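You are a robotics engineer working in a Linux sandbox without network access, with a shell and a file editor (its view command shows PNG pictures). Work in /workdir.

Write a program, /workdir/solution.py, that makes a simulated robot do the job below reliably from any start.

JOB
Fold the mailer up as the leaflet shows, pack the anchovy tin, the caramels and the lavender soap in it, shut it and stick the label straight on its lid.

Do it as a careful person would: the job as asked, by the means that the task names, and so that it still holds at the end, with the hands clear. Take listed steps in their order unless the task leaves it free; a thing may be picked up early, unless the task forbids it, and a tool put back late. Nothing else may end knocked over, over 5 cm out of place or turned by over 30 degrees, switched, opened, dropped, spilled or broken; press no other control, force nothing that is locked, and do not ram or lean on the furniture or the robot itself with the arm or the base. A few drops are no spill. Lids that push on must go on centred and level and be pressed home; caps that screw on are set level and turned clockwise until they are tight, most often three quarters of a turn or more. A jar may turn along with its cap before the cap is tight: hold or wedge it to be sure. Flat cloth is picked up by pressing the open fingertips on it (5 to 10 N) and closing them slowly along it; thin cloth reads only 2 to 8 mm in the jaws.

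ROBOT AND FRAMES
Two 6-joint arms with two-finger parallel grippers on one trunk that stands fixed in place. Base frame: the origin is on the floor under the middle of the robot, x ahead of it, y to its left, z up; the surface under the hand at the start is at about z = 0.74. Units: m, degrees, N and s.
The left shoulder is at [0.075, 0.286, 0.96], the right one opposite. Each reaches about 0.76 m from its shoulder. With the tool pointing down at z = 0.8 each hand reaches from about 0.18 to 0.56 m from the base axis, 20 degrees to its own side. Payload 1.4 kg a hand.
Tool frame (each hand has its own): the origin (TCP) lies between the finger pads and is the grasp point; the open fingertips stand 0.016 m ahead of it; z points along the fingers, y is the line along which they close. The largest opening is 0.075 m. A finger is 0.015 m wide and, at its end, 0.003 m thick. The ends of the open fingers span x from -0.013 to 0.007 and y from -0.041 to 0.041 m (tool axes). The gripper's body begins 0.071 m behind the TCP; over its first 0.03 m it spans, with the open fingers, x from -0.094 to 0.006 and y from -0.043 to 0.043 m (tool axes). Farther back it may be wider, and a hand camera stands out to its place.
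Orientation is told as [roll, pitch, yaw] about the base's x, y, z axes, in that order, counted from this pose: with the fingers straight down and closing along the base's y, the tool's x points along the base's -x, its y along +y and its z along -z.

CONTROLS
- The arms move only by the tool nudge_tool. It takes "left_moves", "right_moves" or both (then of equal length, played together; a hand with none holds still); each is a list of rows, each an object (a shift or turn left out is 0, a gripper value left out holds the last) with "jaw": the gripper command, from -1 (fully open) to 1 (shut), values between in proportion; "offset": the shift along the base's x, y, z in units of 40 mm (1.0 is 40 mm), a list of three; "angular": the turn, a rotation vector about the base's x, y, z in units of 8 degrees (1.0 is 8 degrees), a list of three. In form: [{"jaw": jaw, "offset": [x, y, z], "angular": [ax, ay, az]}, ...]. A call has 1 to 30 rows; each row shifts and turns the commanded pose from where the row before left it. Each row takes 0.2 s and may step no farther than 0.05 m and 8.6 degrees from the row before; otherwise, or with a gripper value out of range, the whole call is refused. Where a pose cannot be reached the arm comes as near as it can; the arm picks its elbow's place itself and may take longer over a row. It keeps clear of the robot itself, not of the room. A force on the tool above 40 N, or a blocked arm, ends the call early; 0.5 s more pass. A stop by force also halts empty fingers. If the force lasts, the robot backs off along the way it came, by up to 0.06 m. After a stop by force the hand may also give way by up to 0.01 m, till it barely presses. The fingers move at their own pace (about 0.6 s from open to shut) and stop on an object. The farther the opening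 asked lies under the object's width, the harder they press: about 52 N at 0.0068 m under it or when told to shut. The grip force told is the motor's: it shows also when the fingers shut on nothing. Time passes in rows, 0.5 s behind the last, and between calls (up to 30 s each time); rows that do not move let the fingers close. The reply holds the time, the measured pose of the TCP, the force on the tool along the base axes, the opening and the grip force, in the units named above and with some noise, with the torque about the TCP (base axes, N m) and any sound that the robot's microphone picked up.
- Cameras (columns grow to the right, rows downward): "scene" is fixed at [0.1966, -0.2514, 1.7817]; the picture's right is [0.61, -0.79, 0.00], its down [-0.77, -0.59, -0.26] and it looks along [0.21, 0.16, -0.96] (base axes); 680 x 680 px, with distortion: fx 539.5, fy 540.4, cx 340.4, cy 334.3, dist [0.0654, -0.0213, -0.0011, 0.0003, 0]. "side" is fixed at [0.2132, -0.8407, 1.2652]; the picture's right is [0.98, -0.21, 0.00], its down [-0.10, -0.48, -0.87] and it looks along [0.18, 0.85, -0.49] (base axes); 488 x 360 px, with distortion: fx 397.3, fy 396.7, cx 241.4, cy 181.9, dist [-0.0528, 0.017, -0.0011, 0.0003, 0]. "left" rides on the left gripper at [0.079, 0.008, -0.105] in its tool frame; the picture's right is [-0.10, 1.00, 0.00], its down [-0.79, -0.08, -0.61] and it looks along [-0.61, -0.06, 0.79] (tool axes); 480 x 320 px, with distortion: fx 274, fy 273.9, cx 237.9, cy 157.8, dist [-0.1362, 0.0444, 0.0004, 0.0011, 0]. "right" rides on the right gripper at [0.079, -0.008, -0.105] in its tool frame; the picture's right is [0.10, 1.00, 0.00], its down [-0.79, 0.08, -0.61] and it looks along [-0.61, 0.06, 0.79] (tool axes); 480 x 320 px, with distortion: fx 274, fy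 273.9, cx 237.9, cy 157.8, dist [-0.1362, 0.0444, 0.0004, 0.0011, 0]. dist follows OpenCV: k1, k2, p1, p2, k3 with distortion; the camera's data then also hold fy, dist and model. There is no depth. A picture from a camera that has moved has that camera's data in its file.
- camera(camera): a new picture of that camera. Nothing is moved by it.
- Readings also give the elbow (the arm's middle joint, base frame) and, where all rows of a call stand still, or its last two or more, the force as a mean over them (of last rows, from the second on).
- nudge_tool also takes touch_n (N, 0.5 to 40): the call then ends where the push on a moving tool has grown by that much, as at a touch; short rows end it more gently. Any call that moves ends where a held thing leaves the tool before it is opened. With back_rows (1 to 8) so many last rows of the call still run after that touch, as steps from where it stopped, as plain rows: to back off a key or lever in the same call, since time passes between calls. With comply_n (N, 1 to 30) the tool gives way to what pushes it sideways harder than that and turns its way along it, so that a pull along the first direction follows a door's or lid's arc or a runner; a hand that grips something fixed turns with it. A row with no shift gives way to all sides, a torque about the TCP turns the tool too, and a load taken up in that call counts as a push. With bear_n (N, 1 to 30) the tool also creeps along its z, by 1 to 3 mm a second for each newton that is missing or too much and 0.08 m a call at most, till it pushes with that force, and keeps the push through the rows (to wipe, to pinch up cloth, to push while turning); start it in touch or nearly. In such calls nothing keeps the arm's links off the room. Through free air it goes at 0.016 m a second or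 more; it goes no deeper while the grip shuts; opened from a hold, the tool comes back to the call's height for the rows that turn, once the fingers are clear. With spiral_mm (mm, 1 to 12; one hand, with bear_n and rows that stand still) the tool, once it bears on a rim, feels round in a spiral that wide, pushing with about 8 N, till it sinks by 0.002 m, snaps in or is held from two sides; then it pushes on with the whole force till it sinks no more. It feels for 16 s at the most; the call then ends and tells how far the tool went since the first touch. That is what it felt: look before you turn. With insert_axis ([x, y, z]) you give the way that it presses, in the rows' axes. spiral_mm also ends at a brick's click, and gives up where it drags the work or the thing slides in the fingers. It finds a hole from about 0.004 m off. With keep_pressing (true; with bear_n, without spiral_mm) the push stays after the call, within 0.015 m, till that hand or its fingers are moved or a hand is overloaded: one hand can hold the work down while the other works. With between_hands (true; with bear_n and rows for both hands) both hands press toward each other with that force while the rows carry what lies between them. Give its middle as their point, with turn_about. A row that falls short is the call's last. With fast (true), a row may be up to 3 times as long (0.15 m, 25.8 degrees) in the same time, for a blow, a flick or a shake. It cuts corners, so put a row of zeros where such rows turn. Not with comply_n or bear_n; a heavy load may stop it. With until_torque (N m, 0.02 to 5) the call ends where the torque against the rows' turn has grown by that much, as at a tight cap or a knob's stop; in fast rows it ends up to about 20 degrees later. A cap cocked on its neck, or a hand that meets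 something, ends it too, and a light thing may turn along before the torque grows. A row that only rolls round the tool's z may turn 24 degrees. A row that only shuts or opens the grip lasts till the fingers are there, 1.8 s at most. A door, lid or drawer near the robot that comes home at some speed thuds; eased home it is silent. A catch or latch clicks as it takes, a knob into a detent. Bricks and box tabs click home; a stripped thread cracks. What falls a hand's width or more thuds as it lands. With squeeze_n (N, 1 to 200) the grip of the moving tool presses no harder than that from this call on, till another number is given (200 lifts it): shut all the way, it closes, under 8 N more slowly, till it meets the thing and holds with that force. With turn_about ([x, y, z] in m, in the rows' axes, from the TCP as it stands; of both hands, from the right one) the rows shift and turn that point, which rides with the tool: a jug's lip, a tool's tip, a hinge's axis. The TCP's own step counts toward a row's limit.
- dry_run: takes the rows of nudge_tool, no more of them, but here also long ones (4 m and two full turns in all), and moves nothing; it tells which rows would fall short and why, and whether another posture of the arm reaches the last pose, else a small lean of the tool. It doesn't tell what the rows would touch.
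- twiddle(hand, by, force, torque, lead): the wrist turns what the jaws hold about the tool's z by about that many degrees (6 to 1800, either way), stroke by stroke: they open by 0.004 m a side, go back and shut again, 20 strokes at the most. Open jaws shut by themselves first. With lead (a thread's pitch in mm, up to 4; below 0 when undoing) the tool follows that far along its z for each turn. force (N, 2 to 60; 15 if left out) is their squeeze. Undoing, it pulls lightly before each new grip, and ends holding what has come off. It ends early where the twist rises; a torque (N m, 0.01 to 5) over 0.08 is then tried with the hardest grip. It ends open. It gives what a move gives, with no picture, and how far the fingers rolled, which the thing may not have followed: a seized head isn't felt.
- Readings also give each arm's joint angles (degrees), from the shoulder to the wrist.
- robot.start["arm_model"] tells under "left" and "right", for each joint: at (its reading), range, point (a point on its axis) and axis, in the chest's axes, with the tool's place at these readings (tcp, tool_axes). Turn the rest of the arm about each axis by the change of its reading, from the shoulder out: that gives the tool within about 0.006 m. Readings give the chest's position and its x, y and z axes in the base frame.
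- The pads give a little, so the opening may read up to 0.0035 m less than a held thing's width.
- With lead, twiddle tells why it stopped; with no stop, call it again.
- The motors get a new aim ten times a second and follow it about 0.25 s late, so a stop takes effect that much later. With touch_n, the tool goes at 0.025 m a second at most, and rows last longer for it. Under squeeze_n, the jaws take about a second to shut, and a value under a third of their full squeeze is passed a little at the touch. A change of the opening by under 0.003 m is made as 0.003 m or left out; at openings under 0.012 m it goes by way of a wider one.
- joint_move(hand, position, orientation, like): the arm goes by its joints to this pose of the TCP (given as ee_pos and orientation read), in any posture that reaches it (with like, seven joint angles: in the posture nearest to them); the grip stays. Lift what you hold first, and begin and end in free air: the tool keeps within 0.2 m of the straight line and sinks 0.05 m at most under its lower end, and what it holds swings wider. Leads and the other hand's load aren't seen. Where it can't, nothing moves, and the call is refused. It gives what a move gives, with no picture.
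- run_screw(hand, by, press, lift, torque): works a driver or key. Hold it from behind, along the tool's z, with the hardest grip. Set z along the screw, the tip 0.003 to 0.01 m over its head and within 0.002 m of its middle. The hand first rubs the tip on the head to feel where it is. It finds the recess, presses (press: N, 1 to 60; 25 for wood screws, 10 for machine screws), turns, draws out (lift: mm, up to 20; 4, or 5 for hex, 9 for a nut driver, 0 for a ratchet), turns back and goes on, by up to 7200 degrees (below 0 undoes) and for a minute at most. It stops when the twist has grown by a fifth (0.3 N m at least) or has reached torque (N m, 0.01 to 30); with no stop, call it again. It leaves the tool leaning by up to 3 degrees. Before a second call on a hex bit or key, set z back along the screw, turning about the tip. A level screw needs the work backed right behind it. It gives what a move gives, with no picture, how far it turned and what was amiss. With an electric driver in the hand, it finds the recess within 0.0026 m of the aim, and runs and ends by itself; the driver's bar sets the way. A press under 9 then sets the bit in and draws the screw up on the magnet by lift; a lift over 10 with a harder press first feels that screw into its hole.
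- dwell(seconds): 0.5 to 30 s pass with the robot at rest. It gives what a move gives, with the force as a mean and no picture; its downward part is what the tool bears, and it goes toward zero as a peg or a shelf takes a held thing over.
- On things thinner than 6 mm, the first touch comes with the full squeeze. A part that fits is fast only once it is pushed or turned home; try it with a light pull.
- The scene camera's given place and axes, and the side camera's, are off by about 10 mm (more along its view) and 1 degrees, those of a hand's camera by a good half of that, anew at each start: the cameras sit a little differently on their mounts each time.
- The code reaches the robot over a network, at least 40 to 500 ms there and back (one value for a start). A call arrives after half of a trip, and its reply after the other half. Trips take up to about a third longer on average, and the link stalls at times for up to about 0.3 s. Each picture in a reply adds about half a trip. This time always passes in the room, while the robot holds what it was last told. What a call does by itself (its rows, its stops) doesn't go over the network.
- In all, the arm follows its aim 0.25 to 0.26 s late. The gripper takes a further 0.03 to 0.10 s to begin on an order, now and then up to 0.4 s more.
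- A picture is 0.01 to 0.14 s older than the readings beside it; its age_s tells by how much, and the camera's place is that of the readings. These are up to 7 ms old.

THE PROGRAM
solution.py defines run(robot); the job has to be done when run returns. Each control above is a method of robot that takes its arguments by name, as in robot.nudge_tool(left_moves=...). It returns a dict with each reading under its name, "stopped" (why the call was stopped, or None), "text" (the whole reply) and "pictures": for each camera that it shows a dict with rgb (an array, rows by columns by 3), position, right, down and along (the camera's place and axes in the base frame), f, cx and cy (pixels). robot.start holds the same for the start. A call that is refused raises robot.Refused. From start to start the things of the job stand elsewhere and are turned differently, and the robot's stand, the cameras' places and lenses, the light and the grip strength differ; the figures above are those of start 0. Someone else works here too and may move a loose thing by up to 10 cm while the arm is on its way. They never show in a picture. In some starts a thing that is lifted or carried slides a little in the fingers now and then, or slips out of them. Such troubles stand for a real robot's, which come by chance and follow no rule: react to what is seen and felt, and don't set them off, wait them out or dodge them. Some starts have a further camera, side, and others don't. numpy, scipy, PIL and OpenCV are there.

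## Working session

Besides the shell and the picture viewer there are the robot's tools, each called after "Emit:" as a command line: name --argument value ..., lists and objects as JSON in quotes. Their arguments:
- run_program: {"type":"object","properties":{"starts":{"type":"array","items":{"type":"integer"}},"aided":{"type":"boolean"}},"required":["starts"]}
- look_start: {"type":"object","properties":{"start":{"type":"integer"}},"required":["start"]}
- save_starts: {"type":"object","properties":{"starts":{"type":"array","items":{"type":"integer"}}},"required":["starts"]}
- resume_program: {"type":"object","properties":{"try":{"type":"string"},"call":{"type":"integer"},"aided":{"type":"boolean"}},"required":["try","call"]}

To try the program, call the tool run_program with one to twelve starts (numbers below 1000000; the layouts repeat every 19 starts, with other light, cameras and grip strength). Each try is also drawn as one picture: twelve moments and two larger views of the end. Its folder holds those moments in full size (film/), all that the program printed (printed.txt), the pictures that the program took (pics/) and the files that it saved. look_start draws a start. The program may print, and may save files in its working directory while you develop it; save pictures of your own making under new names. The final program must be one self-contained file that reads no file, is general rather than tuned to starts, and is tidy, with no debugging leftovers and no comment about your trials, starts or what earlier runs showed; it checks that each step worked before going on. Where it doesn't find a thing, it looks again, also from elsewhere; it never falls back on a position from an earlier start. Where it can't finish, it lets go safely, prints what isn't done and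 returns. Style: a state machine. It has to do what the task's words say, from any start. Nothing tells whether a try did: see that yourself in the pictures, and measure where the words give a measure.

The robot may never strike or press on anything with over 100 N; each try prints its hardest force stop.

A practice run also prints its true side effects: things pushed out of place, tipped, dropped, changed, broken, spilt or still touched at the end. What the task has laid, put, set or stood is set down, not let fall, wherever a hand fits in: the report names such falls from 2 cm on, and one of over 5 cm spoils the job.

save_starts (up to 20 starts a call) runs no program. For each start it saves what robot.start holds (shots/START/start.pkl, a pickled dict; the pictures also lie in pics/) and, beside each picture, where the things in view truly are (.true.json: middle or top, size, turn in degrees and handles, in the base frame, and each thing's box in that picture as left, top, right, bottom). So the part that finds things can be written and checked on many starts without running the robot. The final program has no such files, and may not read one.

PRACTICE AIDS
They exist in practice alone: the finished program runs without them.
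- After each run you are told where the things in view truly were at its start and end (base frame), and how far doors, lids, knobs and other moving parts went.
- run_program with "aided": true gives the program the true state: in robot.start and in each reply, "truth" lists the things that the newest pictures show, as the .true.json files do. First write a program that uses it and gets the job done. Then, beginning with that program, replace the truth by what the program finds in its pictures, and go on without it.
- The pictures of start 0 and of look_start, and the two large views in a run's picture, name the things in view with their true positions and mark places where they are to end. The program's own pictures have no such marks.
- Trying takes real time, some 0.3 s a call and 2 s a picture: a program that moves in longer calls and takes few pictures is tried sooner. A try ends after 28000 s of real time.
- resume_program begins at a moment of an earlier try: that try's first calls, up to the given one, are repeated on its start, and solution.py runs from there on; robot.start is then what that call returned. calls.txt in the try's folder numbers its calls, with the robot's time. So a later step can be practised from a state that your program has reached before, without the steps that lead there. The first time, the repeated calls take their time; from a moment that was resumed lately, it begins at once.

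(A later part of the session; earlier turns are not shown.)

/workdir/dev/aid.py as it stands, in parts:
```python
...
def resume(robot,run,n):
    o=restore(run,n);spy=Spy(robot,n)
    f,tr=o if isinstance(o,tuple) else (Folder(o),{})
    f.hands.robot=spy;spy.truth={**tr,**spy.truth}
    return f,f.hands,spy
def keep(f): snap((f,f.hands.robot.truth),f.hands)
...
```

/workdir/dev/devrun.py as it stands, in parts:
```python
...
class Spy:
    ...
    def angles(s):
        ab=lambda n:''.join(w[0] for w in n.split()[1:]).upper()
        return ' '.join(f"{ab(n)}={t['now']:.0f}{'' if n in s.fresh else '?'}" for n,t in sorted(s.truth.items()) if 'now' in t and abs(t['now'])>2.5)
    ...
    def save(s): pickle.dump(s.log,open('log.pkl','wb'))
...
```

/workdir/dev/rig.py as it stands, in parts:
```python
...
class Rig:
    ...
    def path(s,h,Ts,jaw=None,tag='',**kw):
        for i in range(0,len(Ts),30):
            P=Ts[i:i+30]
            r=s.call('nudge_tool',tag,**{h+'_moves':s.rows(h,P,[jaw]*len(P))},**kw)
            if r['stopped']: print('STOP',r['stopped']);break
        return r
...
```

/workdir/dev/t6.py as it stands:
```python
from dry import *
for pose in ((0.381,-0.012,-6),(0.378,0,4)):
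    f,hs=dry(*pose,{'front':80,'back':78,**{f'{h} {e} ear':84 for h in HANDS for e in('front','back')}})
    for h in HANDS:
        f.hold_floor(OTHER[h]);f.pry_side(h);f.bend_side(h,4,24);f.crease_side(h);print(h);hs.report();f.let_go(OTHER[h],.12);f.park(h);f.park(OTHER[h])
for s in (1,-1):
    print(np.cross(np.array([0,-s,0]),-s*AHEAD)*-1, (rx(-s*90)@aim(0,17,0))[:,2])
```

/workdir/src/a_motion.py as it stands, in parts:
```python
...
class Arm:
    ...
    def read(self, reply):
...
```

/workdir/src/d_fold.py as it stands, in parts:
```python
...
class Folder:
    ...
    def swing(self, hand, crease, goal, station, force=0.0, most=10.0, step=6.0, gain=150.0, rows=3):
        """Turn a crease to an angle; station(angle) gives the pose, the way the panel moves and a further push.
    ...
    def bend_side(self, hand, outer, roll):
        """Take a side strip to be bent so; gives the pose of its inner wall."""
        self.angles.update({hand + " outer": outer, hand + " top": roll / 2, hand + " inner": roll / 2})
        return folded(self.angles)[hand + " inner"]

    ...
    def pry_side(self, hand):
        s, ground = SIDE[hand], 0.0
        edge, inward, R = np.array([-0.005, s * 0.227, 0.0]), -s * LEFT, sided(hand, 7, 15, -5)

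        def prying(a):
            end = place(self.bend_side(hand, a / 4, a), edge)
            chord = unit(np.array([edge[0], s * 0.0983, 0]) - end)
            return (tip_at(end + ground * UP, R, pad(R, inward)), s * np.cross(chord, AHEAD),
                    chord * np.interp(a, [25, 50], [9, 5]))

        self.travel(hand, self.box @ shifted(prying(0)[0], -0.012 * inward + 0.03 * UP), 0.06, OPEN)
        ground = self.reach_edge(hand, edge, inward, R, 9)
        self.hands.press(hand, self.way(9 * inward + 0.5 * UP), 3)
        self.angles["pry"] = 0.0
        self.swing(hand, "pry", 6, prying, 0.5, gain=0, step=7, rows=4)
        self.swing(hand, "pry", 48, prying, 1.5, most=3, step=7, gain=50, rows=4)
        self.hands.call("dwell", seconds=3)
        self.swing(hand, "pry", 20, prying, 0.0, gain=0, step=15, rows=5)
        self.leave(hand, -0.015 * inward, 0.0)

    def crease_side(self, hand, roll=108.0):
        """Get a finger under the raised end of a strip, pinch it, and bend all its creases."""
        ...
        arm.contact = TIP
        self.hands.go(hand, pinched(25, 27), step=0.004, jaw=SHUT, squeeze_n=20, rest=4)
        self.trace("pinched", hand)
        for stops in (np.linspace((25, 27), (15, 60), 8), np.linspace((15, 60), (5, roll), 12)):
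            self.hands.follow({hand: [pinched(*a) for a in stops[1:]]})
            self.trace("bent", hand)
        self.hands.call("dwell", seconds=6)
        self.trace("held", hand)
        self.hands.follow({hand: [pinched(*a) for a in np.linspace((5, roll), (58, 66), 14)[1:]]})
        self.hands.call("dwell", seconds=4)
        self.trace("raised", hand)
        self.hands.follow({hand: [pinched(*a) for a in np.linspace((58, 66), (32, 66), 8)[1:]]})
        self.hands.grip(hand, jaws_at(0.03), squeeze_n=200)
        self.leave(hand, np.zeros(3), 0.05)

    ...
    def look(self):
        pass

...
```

Emit:
resume_program --try "runs/033_start5" --call 324 --aided true

```text
start 5: the program ran to its end; ended at 612 s after 21 calls; force stops 0; side effects: gp box is still touched; picture: runs/034_start5/film.png
truly, at the start (base frame, m): mailer middle [0.387, -0.059, 0.741], turned -102.0 degrees; anchovy tin middle [0.393, 0.273, 0.749], turned -74.0 degrees; mailer inside top [0.391, -0.06, 0.743], turned -102.0 degrees; caramels middle [0.613, 0.199, 0.749], turned 107.0 degrees; lavender soap middle [0.326, -0.37, 0.749], turned 77.0 degrees; label middle [0.448, -0.416, 0.815], turned -95.0 degrees; mailer left front ear middle [0.326, 0.078, 0.741], turned to -0.0 degrees (shut 90.0, open 0.0); mailer front wall middle [0.299, -0.04, 0.741], turned to 0.0 degrees (shut 90.0, open 0.0); mailer left outer wall middle [0.415, 0.068, 0.741], turned to -0.0 degrees (shut 90.0, open 0.0); mailer right front ear middle [0.274, -0.159, 0.741], turned to -0.0 degrees (shut 90.0, open 0.0); mailer left wall top middle [0.422, 0.102, 0.741], turned to 0.0 degrees (shut 90.0, open 0.0); mailer right outer wall middle [0.359, -0.186, 0.741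], turned to -0.0 degrees (shut 90.0, open 0.0); mailer right wall top middle [0.352, -0.22, 0.741], turned to 0.0 degrees (shut 90.0, open 0.0); mailer left inner wall middle [0.429, 0.135, 0.741], turned to 0.0 degrees (shut 90.0, open 0.0); mailer right inner wall middle [0.345, -0.254, 0.741], turned to 0.0 degrees (shut 90.0, open 0.0); mailer right back ear middle [0.448, -0.197, 0.741], turned to 0.0 degrees (shut 90.0, open 0.0)
truly, at the end (base frame, m): mailer middle [0.381, -0.011, 0.741], turned -96.0 degrees; anchovy tin middle [0.393, 0.273, 0.749], turned -74.0 degrees; mailer inside top [0.385, -0.012, 0.743], turned -96.0 degrees; caramels middle [0.61, 0.179, 0.749], turned 107.0 degrees; lavender soap middle [0.326, -0.37, 0.749], turned 77.0 degrees; label middle [0.448, -0.416, 0.815], turned -95.0 degrees; mailer left front ear middle [0.35, 0.09, 0.778], turned to 83.8 degrees (shut 90.0, open 0.0); mailer left back ear middle [0.435, 0.082, 0.778], turned to 81.2 degrees (shut 90.0, open 0.0); mailer front wall middle [0.314, -0.004, 0.772], turned to 74.7 degrees (shut 90.0, open 0.0); mailer right back ear middle [0.414, -0.114, 0.778], turned to 82.8 degrees (shut 90.0, open 0.0); mailer right front ear middle [0.329, -0.104, 0.778], turned to 84.7 degrees (shut 90.0, open 0.0); mailer right outer wall middle [0.367, -0.141, 0.742], turned to 0.0 degrees (shut 90.0, open 0.0); mailer right wall top middle [0.364, -0.175, 0.742], turned to 1.6 degrees (shut 90.0, open 0.0); mailer left outer wall middle [0.395, 0.118, 0.742], turned to 0.0 degrees (shut 90.0, open 0.0); mailer back wall middle [0.45, -0.019, 0.772], turned to 71.8 degrees (shut 90.0, open 0.0); mailer right inner wall middle [0.36, -0.208, 0.752], turned to 17.7 degrees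 (shut 90.0, open 0.0)
truly, parts that move: mailer left front ear turns from 90 (shut) to 0 (open) degrees: -0 at the start, -1.3 to 141.5 on the way, 83.8 at the end; mailer front wall turns from 90 (shut) to 0 (open) degrees: 0 at the start, 0 to 81 on the way, 74.7 at the end; mailer left outer wall turns from 90 (shut) to 0 (open) degrees: -0 at the start, -0 to -0 on the way, 0 at the end; mailer right front ear turns from 90 (shut) to 0 (open) degrees: -0 at the start, -1.3 to 142.8 on the way, 84.7 at the end; mailer left wall top turns from 90 (shut) to 0 (open) degrees: 0 at the start, 0 to 0 on the way, -0 at the end; mailer right outer wall turns from 90 (shut) to 0 (open) degrees: -0 at the start, -0 to 2 on the way, 0 at the end; mailer right wall top turns from 90 (shut) to 0 (open) degrees: 0 at the start, 0 to 15.5 on the way, 1.6 at the end; mailer left inner wall turns from 90 (shut) to 0 (open) degrees: 0 at the start, 0 to 0 on the way, -0 at the end
[330] see  | BW=72 FW=75 LBE=81 LFE=84 RBE=83 RFE=85 | 381 -12 741 y-6 t0
--- snapshot at call 330
[334] down r [  -6.9 -237.     0.5] miss [ 1.9  1.  -0.5] felt [ 0.2  0.1 -2.8] | BW=72 FW=75 LBE=81 LFE=84 RBE=83 RFE=85 | 381 -12 741 y-6 t0
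[337] edge r [  -4.7 -223.4    1.2] miss [-0.3 -3.6 -0.7] felt [ 0.2  8.3 -1.6] | BW=72 FW=75 LBE=81 LFE=84 RBE=83 RFE=85 | 381 -12 741 y-6 t0
[339] swing 6 force 0.5 r [  -4.3 -222.9    6.6] miss [-0.7 -3.7  3.8] felt [-0.6  8.2  3.9] | BW=72 FW=75 LBE=81 LFE=84 RBE=83 RFE=85 | 381 -12 741 y-6 t0
[340] swing 12 force 1.5 r [  -4.1 -221.8   18.2] miss [-0.9 -3.4  2. ] felt [-0.3  8.4  2.6] | BW=72 FW=75 LBE=81 LFE=84 RBE=83 RFE=85 RIW=6 RWT=6 | 381 -12 741 y-6 t0
[341] swing 18 force 1.6 r [  -4.1 -218.2   27.6] miss [-0.9 -4.5  2.1] felt [-0.6  8.1  2.5] | BW=72 FW=75 LBE=81 LFE=84 RBE=83 RFE=85 RIW=12 RWT=12 | 381 -11 741 y-6 t0
[342] swing 24 force 1.6 r [  -4.1 -213.1   37.2] miss [-0.9 -6.1  1.6] felt [-0.1  7.9  0.5] | BW=72 FW=75 LBE=81 LFE=84 RBE=83 RFE=85 RIW=19 RWT=15 | 381 -11 741 y-6 t0
[343] swing 30 force 1.6 r [  -4.2 -206.    46.6] miss [-0.8 -8.6  0.9] felt [ 0.1  6.6 -0.7] | BW=72 FW=75 LBE=81 LFE=84 RBE=83 RFE=85 RIW=29 RWT=16 | 381 -11 741 y-6 t0
[344] swing 36 force 1.5 r [  -4.  -197.8   54.2] miss [ -1.  -11.4   1.3] felt [-0.1  4.9 -0.2] | BW=72 FW=75 LBE=81 LFE=84 RBE=83 RFE=85 RIW=41 RWT=16 | 381 -11 741 y-6 t0
[345] swing 42 force 1.3 r [  -0.6 -176.8   62.8] miss [ -4.4 -26.3  -0. ] felt [0.1 1.2 0.3] | BW=72 FW=75 LBE=81 LFE=84 RBE=83 RFE=85 RIW=18 | 381 -11 741 y-6 t0
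TROUBLE slipped
```

```bash
cd /workdir; python3 - <<'E'
s=open('src/d_fold.py').read()
s=s.replace("(58, 66)","(43, 64)").replace("(32, 66)","(22, 64)")
s=s.replace("self.bend_side(hand, a / 4, a), edge)","self.bend_side(hand, 1, a), edge)").replace("np.interp(a, [25, 50], [9, 5])","np.interp(a, [30, 50], [9, 7])")
s=s.replace('self.swing(hand, "pry", 48, prying, 1.5, most=3, step=7, gain=50, rows=4)','self.swing(hand, "pry", 44, prying, 1.5, most=3, step=8, gain=50, rows=4)')
open('src/d_fold.py','w').write(s)
E
cat > solution.py <<'E'
import sys; sys.path.insert(0,'/workdir/dev')
from aid import *
def run(robot):
    f,hs,spy=resume(robot,34,330)
    try:
        h='right'
        f.pry_side(h);f.look();keep(f)
        if f.angles[h+' outer']*2+f.angles[h+' top']+f.angles[h+' inner']<12: return
        f.crease_side(h);f.look();keep(f)
    except Trouble as e: print('TROUBLE',e)
    finally: spy.save()
E
cd dev; python3 t6.py | head -14
```

```text
box 0.381 -0.012 -6
left
  crease_side:316 | l card 1 finger/left inner
  crease_side:323 | l card -4 finger/left inner
  crease_side:326 | l card -3 finger/left inner | hands 24 j4/j5
  crease_side:330 | l card -5 finger/left inner | hands 27 j4/j5
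  crease_side:333 | l card -1 finger/left inner
right
  hold_floor:275/hold | l card -23 cam/left inner
  crease_side:316 | r card 1 finger/right inner
  crease_side:323 | r card -4 finger/right inner
  crease_side:326 | r card -3 finger/right inner | hands 30 rail/j5
  crease_side:330 | r card -5 finger/right inner
  crease_side:333 | r card -1 finger/right inner
```

Emit:
resume_program --try "runs/034_start5" --call 330 --aided true

```text
start 5: the program ran to its end; ended at 657 s after 36 calls; force stops 0; side effects: gp box is still touched; picture: runs/035_start5/film.png
truly, at the start (base frame, m): mailer middle [0.387, -0.059, 0.741], turned -102.0 degrees; anchovy tin middle [0.393, 0.273, 0.749], turned -74.0 degrees; mailer inside top [0.391, -0.06, 0.743], turned -102.0 degrees; caramels middle [0.613, 0.199, 0.749], turned 107.0 degrees; lavender soap middle [0.326, -0.37, 0.749], turned 77.0 degrees; label middle [0.448, -0.416, 0.815], turned -95.0 degrees; mailer left front ear middle [0.326, 0.078, 0.741], turned to -0.0 degrees (shut 90.0, open 0.0); mailer front wall middle [0.299, -0.04, 0.741], turned to 0.0 degrees (shut 90.0, open 0.0); mailer left outer wall middle [0.415, 0.068, 0.741], turned to -0.0 degrees (shut 90.0, open 0.0); mailer right front ear middle [0.274, -0.159, 0.741], turned to -0.0 degrees (shut 90.0, open 0.0); mailer left wall top middle [0.422, 0.102, 0.741], turned to 0.0 degrees (shut 90.0, open 0.0); mailer right outer wall middle [0.359, -0.186, 0.741], turned to -0.0 degrees (shut 90.0, open 0.0); mailer right wall top middle [0.352, -0.22, 0.741], turned to 0.0 degrees (shut 90.0, open 0.0); mailer left inner wall middle [0.429, 0.135, 0.741], turned to 0.0 degrees (shut 90.0, open 0.0); mailer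 right inner wall middle [0.345, -0.254, 0.741], turned to 0.0 degrees (shut 90.0, open 0.0); mailer right back ear middle [0.448, -0.197, 0.741], turned to 0.0 degrees (shut 90.0, open 0.0)
truly, at the end (base frame, m): mailer middle [0.382, -0.011, 0.741], turned -96.0 degrees; anchovy tin middle [0.393, 0.273, 0.749], turned -74.0 degrees; mailer inside top [0.386, -0.011, 0.743], turned -96.0 degrees; caramels middle [0.61, 0.179, 0.749], turned 107.0 degrees; lavender soap middle [0.326, -0.37, 0.749], turned 77.0 degrees; label middle [0.448, -0.416, 0.815], turned -95.0 degrees; mailer left front ear middle [0.35, 0.091, 0.778], turned to 83.8 degrees (shut 90.0, open 0.0); mailer right inner wall middle [0.364, -0.184, 0.79], turned to 57.5 degrees (shut 90.0, open 0.0); mailer left back ear middle [0.435, 0.083, 0.778], turned to 81.2 degrees (shut 90.0, open 0.0); mailer front wall middle [0.315, -0.004, 0.772], turned to 74.7 degrees (shut 90.0, open 0.0); mailer back wall middle [0.45, -0.018, 0.772], turned to 71.8 degrees (shut 90.0, open 0.0); mailer left outer wall middle [0.395, 0.118, 0.742], turned to 0.0 degrees (shut 90.0, open 0.0); mailer right wall top middle [0.365, -0.173, 0.759], turned to 1.4 degrees (shut 90.0, open 0.0); mailer right front ear middle [0.33, -0.103, 0.778], turned to 84.7 degrees (shut 90.0, open 0.0); mailer right outer wall middle [0.369, -0.139, 0.75], turned to 15.0 degrees (shut 90.0, open 0.0); mailer left wall top middle [0.398, 0.153, 0.742], turned to -0.0 degrees (shut 90.0, open 0.0)
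truly, parts that move: mailer left front ear turns from 90 (shut) to 0 (open) degrees: -0 at the start, -0 to 83.8 on the way, 83.8 at the end; mailer front wall turns from 90 (shut) to 0 (open) degrees: 0 at the start, 0 to 74.7 on the way, 74.7 at the end; mailer left outer wall turns from 90 (shut) to 0 (open) degrees: -0 at the start, -0 to -0 on the way, 0 at the end; mailer right front ear turns from 90 (shut) to 0 (open) degrees: -0 at the start, -0 to 84.7 on the way, 84.7 at the end; mailer left wall top turns from 90 (shut) to 0 (open) degrees: 0 at the start, 0 to 0 on the way, -0 at the end; mailer right outer wall turns from 90 (shut) to 0 (open) degrees: -0 at the start, -0 to 32.7 on the way, 15 at the end; mailer right wall top turns from 90 (shut) to 0 (open) degrees: 0 at the start, 0 to 14.9 on the way, 1.4 at the end; mailer left inner wall turns from 90 (shut) to 0 (open) degrees: 0 at the start, 0 to 0 on the way, -0 at the end
741 y-6 t0
[342] swing 29 force 1.6 r [  -5.  -216.2   31.3] miss [ 0.  -3.4  1.5] felt [-0.4  8.3  1.7] | BW=72 FW=75 LBE=81 LFE=84 RBE=83 RFE=85 RIW=14 RWT=14 | 381 -11 741 y-6 t0
[343] swing 36 force 1.7 r [  -5.  -211.6   39.5] miss [-0.  -3.8  0.3] felt [ 0.1  7.7 -0.3] | BW=72 FW=75 LBE=81 LFE=84 RBE=83 RFE=85 RIW=22 RWT=15 | 381 -11 741 y-6 t0
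[344] swing 44 force 1.6 r [  -4.9 -204.7   47.5] miss [-0.1 -5.5 -1.3] felt [ 0.1  6.6 -1.5] | BW=72 FW=75 LBE=81 LFE=84 RBE=83 RFE=85 RIW=32 RWT=15 | 381 -11 741 y-6 t0
[346] swing 32 force 0.0 r [  -6.1 -210.6   38.6] miss [ 1.1 -7.4 -2.8] felt [ 1.   7.2 -5.6] | BW=72 FW=75 LBE=81 LFE=84 RBE=83 RFE=85 RIW=31 RWT=6 | 381 -11 741 y-6 t0
[347] swing 20 force 0.0 r [  -6.2 -217.    26.6] miss [ 1.2 -6.4 -2.6] felt [ 1.1  7.8 -5. ] | BW=72 FW=75 LBE=81 LFE=84 RBE=83 RFE=85 RIW=23 | 381 -11 741 y-6 t0
[350] see  | BW=72 FW=75 LBE=81 LFE=84 RBE=83 RFE=85 RIW=17 | 381 -11 741 y-6 t0
--- snapshot at call 350
[352] under r [   1.7 -236.     1.3] miss [ 0.7 27.3 -6.2] felt [  4.2  16.  -25.8] | BW=72 FW=75 LBE=81 LFE=84 RBE=83 RFE=85? RIW=17 | 381 -11 741 y-6 t0
[353] lifted r [   1.5 -211.4    8.2] miss [0.8 7.5 2.7] felt [0.4 3.6 1.5] | BW=72 FW=75 LBE=81 LFE=84 RBE=83 RFE=85 RIW=20 | 382 -11 741 y-6 t0
[354] lifted r [   1.  -201.3   23.4] miss [1.2 3.9 2.8] felt [0.1 2.3 1.8] | BW=72 FW=75 LBE=81 LFE=84 RBE=83 RFE=85 RIW=31 RWT=8 | 382 -11 741 y-6 t0
[355] lifted r [   0.3 -189.5   39.6] miss [1.8 0.5 1.7] felt [0.1 1.5 1.1] | BW=72 FW=75 LBE=81 LFE=84 RBE=83 RFE=85 RIW=31 ROW=9 RWT=10 | 382 -11 741 y-6 t0
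[356] pinched r [   1.2 -180.6   53.6] miss [-3.2  2.1  1.4] felt [-0.9  0.1  0.4] | BW=72 FW=75 LBE=81 LFE=84 RBE=83 RFE=85 RIW=30 ROW=14 RWT=10 | 382 -11 741 y-6 t0
[357] bent r [   1.5 -174.    49.3] miss [-3.5  2.5  1.1] felt [-0.7  0.6 -1.1] | BW=72 FW=75 LBE=81 LFE=84 RBE=83 RFE=85 RIW=53 ROW=8 RWT=14 | 382 -11 741 y-6 t0
[358] bent r [   1.8 -152.5   40.1] miss [-3.8 -0.9 -0.8] felt [-0.7 -0.1 -0.2] | BW=72 FW=75 LBE=81 LFE=84 RBE=83 RFE=85 RIW=99 RWT=12 | 382 -11 741 y-6 t0
[359] held r [   1.6 -152.7   40.6] miss [-3.6 -0.7 -1.2] felt [-0.5 -0.3 -1.5] | BW=72 FW=75 LBE=81 LFE=84 RBE=83 RFE=85 RIW=100 RWT=10 | 382 -11 741 y-6 t0
[361] raised r [   1.  -142.1   76. ] miss [-3.   4.3  2.6] felt [-1.1  0.6 -0.6] | BW=72 FW=75 LBE=81 LFE=84 RBE=83 RFE=85 RIW=71 ROW=33 RWT=5 | 382 -11 741 y-6 t0
[366] see  | BW=72 FW=75 LBE=81 LFE=84 RBE=83? RFE=85 RIW=58 ROW=15 | 382 -11 741 y-6 t0
--- snapshot at call 366
```

```bash
cd /workdir; ls; ls src dev; wc -l src/*.py dev/*.py; cat src/a_motion.py
```

```text
dev
pics
runs
shots
solution.py
src
start0
dev:
__pycache__
aid.py
an1.py
an2.py
an3.py
an4.py
an5.py
an6.py
an7.py
cal5.pkl
cal5.py
check.py
coll.py
coll2.py
crop.py
devrun.py
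dry.py
exp_walls.py
hh.pkl
hhfit.pkl
kin.py
lib_dev.py
mont.py
o_ear.py
o_hold.py
opt.py
ov.py
rig.py
t1.py
t10.py
t11.py
t2.py
t3.py
t4.py
t5.py
t6.py
t7.py
t8.py
t9.py
vis0.py

src:
a_motion.py
b_mailer.py
d_fold.py
  363 src/a_motion.py
   51 src/b_mailer.py
  343 src/d_fold.py
   28 dev/aid.py
   13 dev/an1.py
   17 dev/an2.py
   22 dev/an3.py
   36 dev/an4.py
   22 dev/an5.py
   15 dev/an6.py
   14 dev/an7.py
   23 dev/cal5.py
   63 dev/check.py
   53 dev/coll.py
   10 dev/coll2.py
    7 dev/crop.py
   41 dev/devrun.py
   54 dev/dry.py
   13 dev/exp_walls.py
   53 dev/kin.py
   24 dev/lib_dev.py
   17 dev/mont.py
   25 dev/o_ear.py
   17 dev/o_hold.py
   14 dev/opt.py
   17 dev/ov.py
   48 dev/rig.py
   11 dev/t1.py
   28 dev/t10.py
   12 dev/t11.py
   23 dev/t2.py
   16 dev/t3.py
   21 dev/t4.py
    6 dev/t5.py
    7 dev/t6.py
   17 dev/t7.py
   18 dev/t8.py
   25 dev/t9.py
   83 dev/vis0.py
 1670 total
import numpy as np
import cv2
from scipy.optimize import least_squares
from scipy.spatial.transform import Rotation

HANDS = ("left", "right")
SIDE = {"left": 1.0, "right": -1.0}
TABLE = 0.74
OPEN, SHUT = -1.0, 1.0


class Trouble(Exception):
    """A step that could not be done."""


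# ---------------------------------------------------------------- geometry

def unit(v):
    v = np.asarray(v, float)
    return v / np.linalg.norm(v)


def turn(v):
    """Rotation matrix of a rotation vector."""
    return cv2.Rodrigues(np.asarray(v, float))[0]


def rx(degrees):
    return turn([np.radians(degrees), 0, 0])


def ry(degrees):
    return turn([0, np.radians(degrees), 0])


def rz(degrees):
    return turn([0, 0, np.radians(degrees)])


def frame(p=(0, 0, 0), R=np.eye(3)):
    T = np.eye(4)
    T[:3, :3] = R
    T[:3, 3] = p
    return T


def inverse(T):
    return frame(-T[:3, :3].T @ T[:3, 3], T[:3, :3].T)


def place(T, points):
    return np.asarray(points, float) @ T[:3, :3].T + T[:3, 3]


def gap(A, B):
    """Shift and rotation vector that lead from pose B to pose A."""
    R = A[:3, :3] @ B[:3, :3].T
    axis = np.array([R[2, 1] - R[1, 2], R[0, 2] - R[2, 0], R[1, 0] - R[0, 1]]) / 2
    sine = np.sqrt(axis @ axis)
    angle = np.arctan2(sine, (np.trace(R) - 1) / 2)
    if angle > 3.0:
        return np.r_[A[:3, 3] - B[:3, 3], Rotation.from_matrix(R).as_rotvec()]
    return np.r_[A[:3, 3] - B[:3, 3], axis * (angle / sine if sine > 1e-9 else 1.0)]


def moved(T, step):
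    return frame(T[:3, 3] + step[:3], turn(step[3:]) @ T[:3, :3])


def shifted(T, shift):
    return frame(T[:3, 3] + shift, T[:3, :3])


def wrap(degrees, period=360.0):
    return (degrees + period / 2) % period - period / 2


def heading(T):
    return np.degrees(np.arctan2(T[1, 0], T[0, 0]))


def on_table(x, y, yaw):
    return frame([x, y, TABLE], rz(yaw))


DOWN = np.diag([-1.0, 1.0, -1.0])
TIP = np.array([0.001, 0.0, 0.016])


def aim(yaw=0.0, ahead=0.0, leftward=0.0):
    """Tool axes: fingers down, turned by yaw, then swung so that they point ahead and to the left."""
    return turn(np.radians([leftward, -ahead, 0])) @ rz(yaw) @ DOWN


def tip_at(point, R, tip=TIP):
    """The tool pose that puts a point of the tool, by default its tip, on a point."""
    return frame(np.asarray(point, float) - R @ tip, R)


def line(A, B, step=0.03, swing=5.0):
    d = gap(B, A)
    n = int(max(1, np.ceil(np.linalg.norm(d[:3]) / step), np.ceil(np.degrees(np.linalg.norm(d[3:])) / swing)))
    a, b = place(A, TIP), place(B, TIP)
    return [tip_at(a + (b - a) * k / n, turn(d[3:] * k / n) @ A[:3, :3]) for k in range(1, n + 1)]


# ---------------------------------------------------------------- arms

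JOINTS = [0, 1, 3, 4, 5, 6]
FRICTION = np.radians([0.35, 1.35, 1.15, 0.85, 0.8, 0.85])
SAG = np.radians([0.0, 0.0, 0.3, -0.1, 0.0, 0.0])
STIFFNESS = np.array([80.0, 80, 80, 10, 10, 10])
WRIST_SAG = np.radians([0, 0, 0, 1.0, 1.5, 0])
# Errors of an arm: joint zeros, gear ratios, give under weight, backlash, foot, camera mount.
ERROR_SIZES = np.r_[[0.03] * 6, [0.012] * 6, [0, 0.002, 0.003, 0.01, 0.01, 0], [0.002] * 6,
                    [0.003] * 3, [0.006] * 3, [0.005] * 3, [0.01] * 3] + 1e-9


class Arm:
    """Kinematics of one arm, its calibration, and the state of its command."""

    contact = TIP

    def __init__(self, name, start):
        model, chest = start["arm_model"][name], np.array(start["chest position"])
        self.name = name
        self.zero = np.radians(model["at"])[JOINTS]
        self.limits = np.radians(model["range"])[JOINTS]
        self.points = np.array(model["point"])[JOINTS] + chest
        self.axes = np.array([unit(model["axis"][j]) for j in JOINTS])
        self.tool = frame(model["tcp"] + chest, Rotation.from_matrix(np.transpose(model["tool_axes"])).as_matrix())
        self.middle = np.radians([30, 35, 85, 55, 90, 0])
        self.errors = np.zeros(len(ERROR_SIZES))
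        self.lead = np.c_[-SAG, FRICTION]
        self.doubt = np.tile(np.eye(2) * np.radians(0.4) ** 2, (6, 1, 1))
        self.read(start)
        self.restart()

    def chain(self, q):
        R, t = np.eye(3), np.zeros(3)
        points, axes = np.empty((6, 3)), np.empty((6, 3))
        for j in range(6):
            points[j], axes[j] = R @ self.points[j] + t, R @ self.axes[j]
            R = R @ turn(self.axes[j] * (q[j] - self.zero[j]))
            t = points[j] - R @ self.points[j]
        return frame(t, R) @ self.tool, points, axes

    def jacobian(self, q):
        T, points, axes = self.chain(q)
        r = T[:3, 3] - points
        return T, np.vstack([(axes[:, [1, 2, 0]] * r[:, [2, 0, 1]] - axes[:, [2, 0, 1]] * r[:, [1, 2, 0]]).T, axes.T])

    def weight(self, q):
        """Rough torque of the arm's weight about each joint."""
        T, points, axes = self.chain(q)
        centres = np.vstack([points[0], (points[1:5] + points[2:6]) / 2, place(T, [-0.035, 0, -0.11])])
        masses = 9.81 * np.array([0, 1.4, 1.0, 0.45, 0.4, 0.7])
        moments = np.cumsum((centres * masses[:, None])[::-1], 0)[::-1] - points * np.cumsum(masses[::-1])[::-1, None]
        return axes[:, 1] * moments[:, 0] - axes[:, 0] * moments[:, 1]

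    def joint_errors(self, errors, q, weight, play):
        return errors[:6] + errors[6:12] * (q - self.middle) + errors[12:18] * weight + errors[18:24] * play

    def true_pose(self, errors, q, weight, play):
        foot = frame(errors[24:27], turn(errors[27:30]))
        return foot @ self.chain(q + self.joint_errors(errors, q, weight, play))[0]

    def solve(self, T, q):
        """Joint readings, near q, at which the tool truly has the pose T; None if there are none."""
        e = self.errors
        T = inverse(frame(e[24:27], turn(e[27:30]))) @ T
        scale = np.array([1, 1, 1, 0.2, 0.2, 0.2])
        q = q + self.joint_errors(e, q, self.weight(q), 0)
        for _ in range(30):
            now, J = self.jacobian(q)
            miss, J = gap(T, now) * scale, J * scale[:, None]
            if miss @ miss < 1e-9:
                return q - self.joint_errors(e, q - e[:6], self.weight(q), 0)
            dq = np.linalg.solve(J.T @ J + 1e-6 * np.eye(6), J.T @ miss)
            q = q + dq * min(1.0, 0.4 / np.abs(dq).max())
        return None

    def room(self, q):
        """Degrees left to the nearest joint limit, or to the stretched elbow."""
        if q is None:
            return -90.0
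        return np.degrees(min((q - self.limits[:, 0]).min(), (self.limits[:, 1] - q).min(), q[2] - np.radians(28)))

    def read(self, reply):
        R = Rotation.from_euler("xyz", reply[self.name + "_orientation"], degrees=True).as_matrix() @ DOWN
        self.read_pose = frame(reply[self.name + "_ee_pos"], R)
        q = np.radians(reply[self.name + "_joint angles"])[JOINTS]
        T, J = self.jacobian(q)
        trust = np.array([10, 10, 10, 1, 1, 1.0])
        J = J * trust[:, None]
        self.q = q + np.linalg.solve(J.T @ J + np.eye(6), J.T @ (gap(self.read_pose, T) * trust))
        self.opening = reply[self.name + "_opening"]
        self.force = np.array(reply[self.name + "_ft_force"])

    @property
    def pose(self):
        return self.true_pose(self.errors, self.q, self.weight(self.q), self.play)

    @property
    def tip(self):
        return place(self.pose, TIP)

    def restart(self):
        """Take the command to stand where the arm is."""
        self.command, self.goal_q = self.read_pose.copy(), self.q.copy()
        self.play, self.push, self.before = np.zeros(6), np.zeros(3), self.q.copy()
        self.goal = self.pose

    def wanted(self):
        return self.goal_q - self.errors[18:24] * self.play

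    def order(self):
        """The command that leads the joints by their friction, their sag and the push that is asked."""
        q = self.wanted()
        lead = self.lead[:, 0] + self.play * self.lead[:, 1] - WRIST_SAG * self.weight(q)
        return self.chain(q + lead + self.levers(q).T @ self.push / STIFFNESS)[0]

    def levers(self, q):
        T, points, axes = self.chain(q)
        return np.cross(axes, place(T, self.contact) - points).T

    def felt(self):
        """The force with which the tip pushes, from how far the joints are held back."""
        levers = self.levers(self.q)
        torque = (self.wanted() - self.q) * STIFFNESS + levers.T @ self.push
        trust = 1 / (FRICTION * STIFFNESS)
        return np.linalg.lstsq(levers.T * trust[:, None], torque * trust, rcond=None)[0]

    def plan(self, path, push=None):
        """The commands for a path of true poses; push is one force to ramp to, or one for each pose."""
        push = np.zeros(3) if push is None else np.asarray(push, float)
        pushes = push if push.ndim == 2 else np.linspace(self.push, push, len(path) + 1)[1:]
        joints, q = [], self.goal_q
        for T in path:
            q = self.solve(T, q)
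            if self.room(q) < 1.5:
                raise Trouble(f"the {self.name} hand can't reach {np.round(T[:3, 3], 3)}")
            joints.append(q)
        commands = []
        for T, q, self.push in zip(path, joints, pushes):
            self.play = np.clip(self.play + (q - self.goal_q) / np.radians(0.15), -1, 1)
            self.goal, self.goal_q = T, q
            commands.append(self.order())
        return commands

    def learn(self):
        """After a move in free air: refine by how much each joint has to be led."""
        miss, went = self.wanted() - self.q, self.q - self.before
        drift = np.radians(0.04 + 0.15 * min(1.0, np.abs(went).max() / 0.3)) ** 2
        for j in range(6):
            self.doubt[j] += np.eye(2) * drift
            sliding = went[j] * self.play[j] > np.radians(0.15)
            if abs(self.play[j]) > 0.9 and (sliding or miss[j] * self.play[j] > 0) and abs(miss[j]) < 0.05:
                row = np.array([1.0, self.play[j]])
                gain = self.doubt[j] @ row / (row @ self.doubt[j] @ row + np.radians(0.13) ** 2)
                self.lead[j] += gain * miss[j]
                self.doubt[j] -= np.outer(gain, row @ self.doubt[j])

    def correct(self):
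        """The command that takes up what the joints still lack."""
        miss = self.wanted() - self.q
        self.play = np.where(np.abs(miss) > np.radians([0.1, 0.15, 0.15, 0.25, 0.25, 0.4]), np.sign(miss), self.play)
        return self.order()

    def miss(self):
        return gap(self.goal, self.pose)


class Hands:
    """Moves both arms along paths of true tool poses."""

    def __init__(self, robot):
        self.robot = robot
        self.arms = {h: Arm(h, robot.start) for h in HANDS}
        self.reply = robot.start
        self.heard = ""

    def __getitem__(self, hand):
        return self.arms[hand]

    def call(self, tool, **arguments):
        reply = getattr(self.robot, tool)(**arguments)
        if "left_ee_pos" in reply:
            self.reply = reply
            self.heard += str(reply.get("sound", ""))
            for arm in self.arms.values():
                arm.read(reply)
        return reply

    def send(self, commands, jaws=None, free=False, **options):
        """Play lists of commands, one for each hand that moves; free says that they end in free air."""
        for h in commands:
            self[h].before = self[h].q.copy()
        count = max(len(c) for c in commands.values())
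        rows = {h: [] for h in commands}
        for k in range(count):
            steps = {h: gap(c[min(k, len(c) - 1)], self[h].command) for h, c in commands.items()}
            parts = int(max(max(np.linalg.norm(s[:3]) / 0.048, np.linalg.norm(s[3:]) / 0.145) for s in steps.values())) + 1
            for h, s in steps.items():
                row = {"offset": (s[:3] / parts / 0.04).tolist(), "angular": (np.degrees(s[3:]) / parts / 8).tolist()}
                if jaws and jaws.get(h) is not None:
                    row["jaw"] = float(jaws[h])
                rows[h] += [row] * parts
                self[h].command = moved(self[h].command, s)
        for k in range(0, len(next(iter(rows.values()))), 30):
            reply = self.call("nudge_tool", **{h + "_moves": r[k:k + 30] for h, r in rows.items()}, **options)
            if reply["stopped"]:
                for h in rows:
                    self[h].restart()
                return reply["stopped"]
            if "out of reach" in reply["text"]:
                for h in rows:
                    self[h].restart()
                raise Trouble("an arm fell short of its path")
        if free:
            for h in rows:
                self[h].learn()
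        return None

    def follow(self, paths, jaws=None, rest=0, pushes=None, **options):
        commands = {h: self[h].plan(path, (pushes or {}).get(h)) for h, path in paths.items()}
        return self.send({h: c + c[-1:] * rest for h, c in commands.items()}, jaws, **options)

    def go(self, hand, *poses, step=0.03, jaw=None, rest=0, push=None, **options):
        """Straight lines through the poses."""
        path = [self[hand].goal]
        for T in poses:
            path += line(path[-1], T, step)
        return self.follow({hand: path[1:]}, {hand: jaw}, rest, {hand: push}, **options)

    def press(self, hand, push, rows=3):
        """Stay, and push with this force."""
        return self.follow({hand: [self[hand].goal] * rows}, pushes={hand: push})

    def settle(self, hand, within=0.0012, tries=3):
        """In free air: correct the command till the tip is where it should be."""
        arm = self[hand]
        for _ in range(tries):
            miss = arm.miss()
            if np.linalg.norm(miss[:3]) < within and np.linalg.norm(miss[3:]) < 0.015:
                break
            self.send({hand: [arm.correct()] * 2}, free=True)

    def limber(self):
        """Rock all joints a little, to learn their friction."""
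        middle = {h: self[h].goal_q.copy() for h in HANDS}
        for sign in (1, -1, 1, -1):
            paths = {}
            for h, arm in self.arms.items():
                end = middle[h] + sign * np.radians([2, 2, -2, 2, 2, 2])
                paths[h] = [arm.true_pose(arm.errors, q, arm.weight(q), 0) for q in np.linspace(arm.goal_q, end, 5)[1:]]
            self.follow(paths, rest=1, free=True)

    def grip(self, hand, jaw, **options):
        return self.send({hand: [self[hand].command] * 2}, {hand: jaw}, **options)

    def picture(self, camera):
        return self.call("camera", camera=camera)["pictures"][camera]
```

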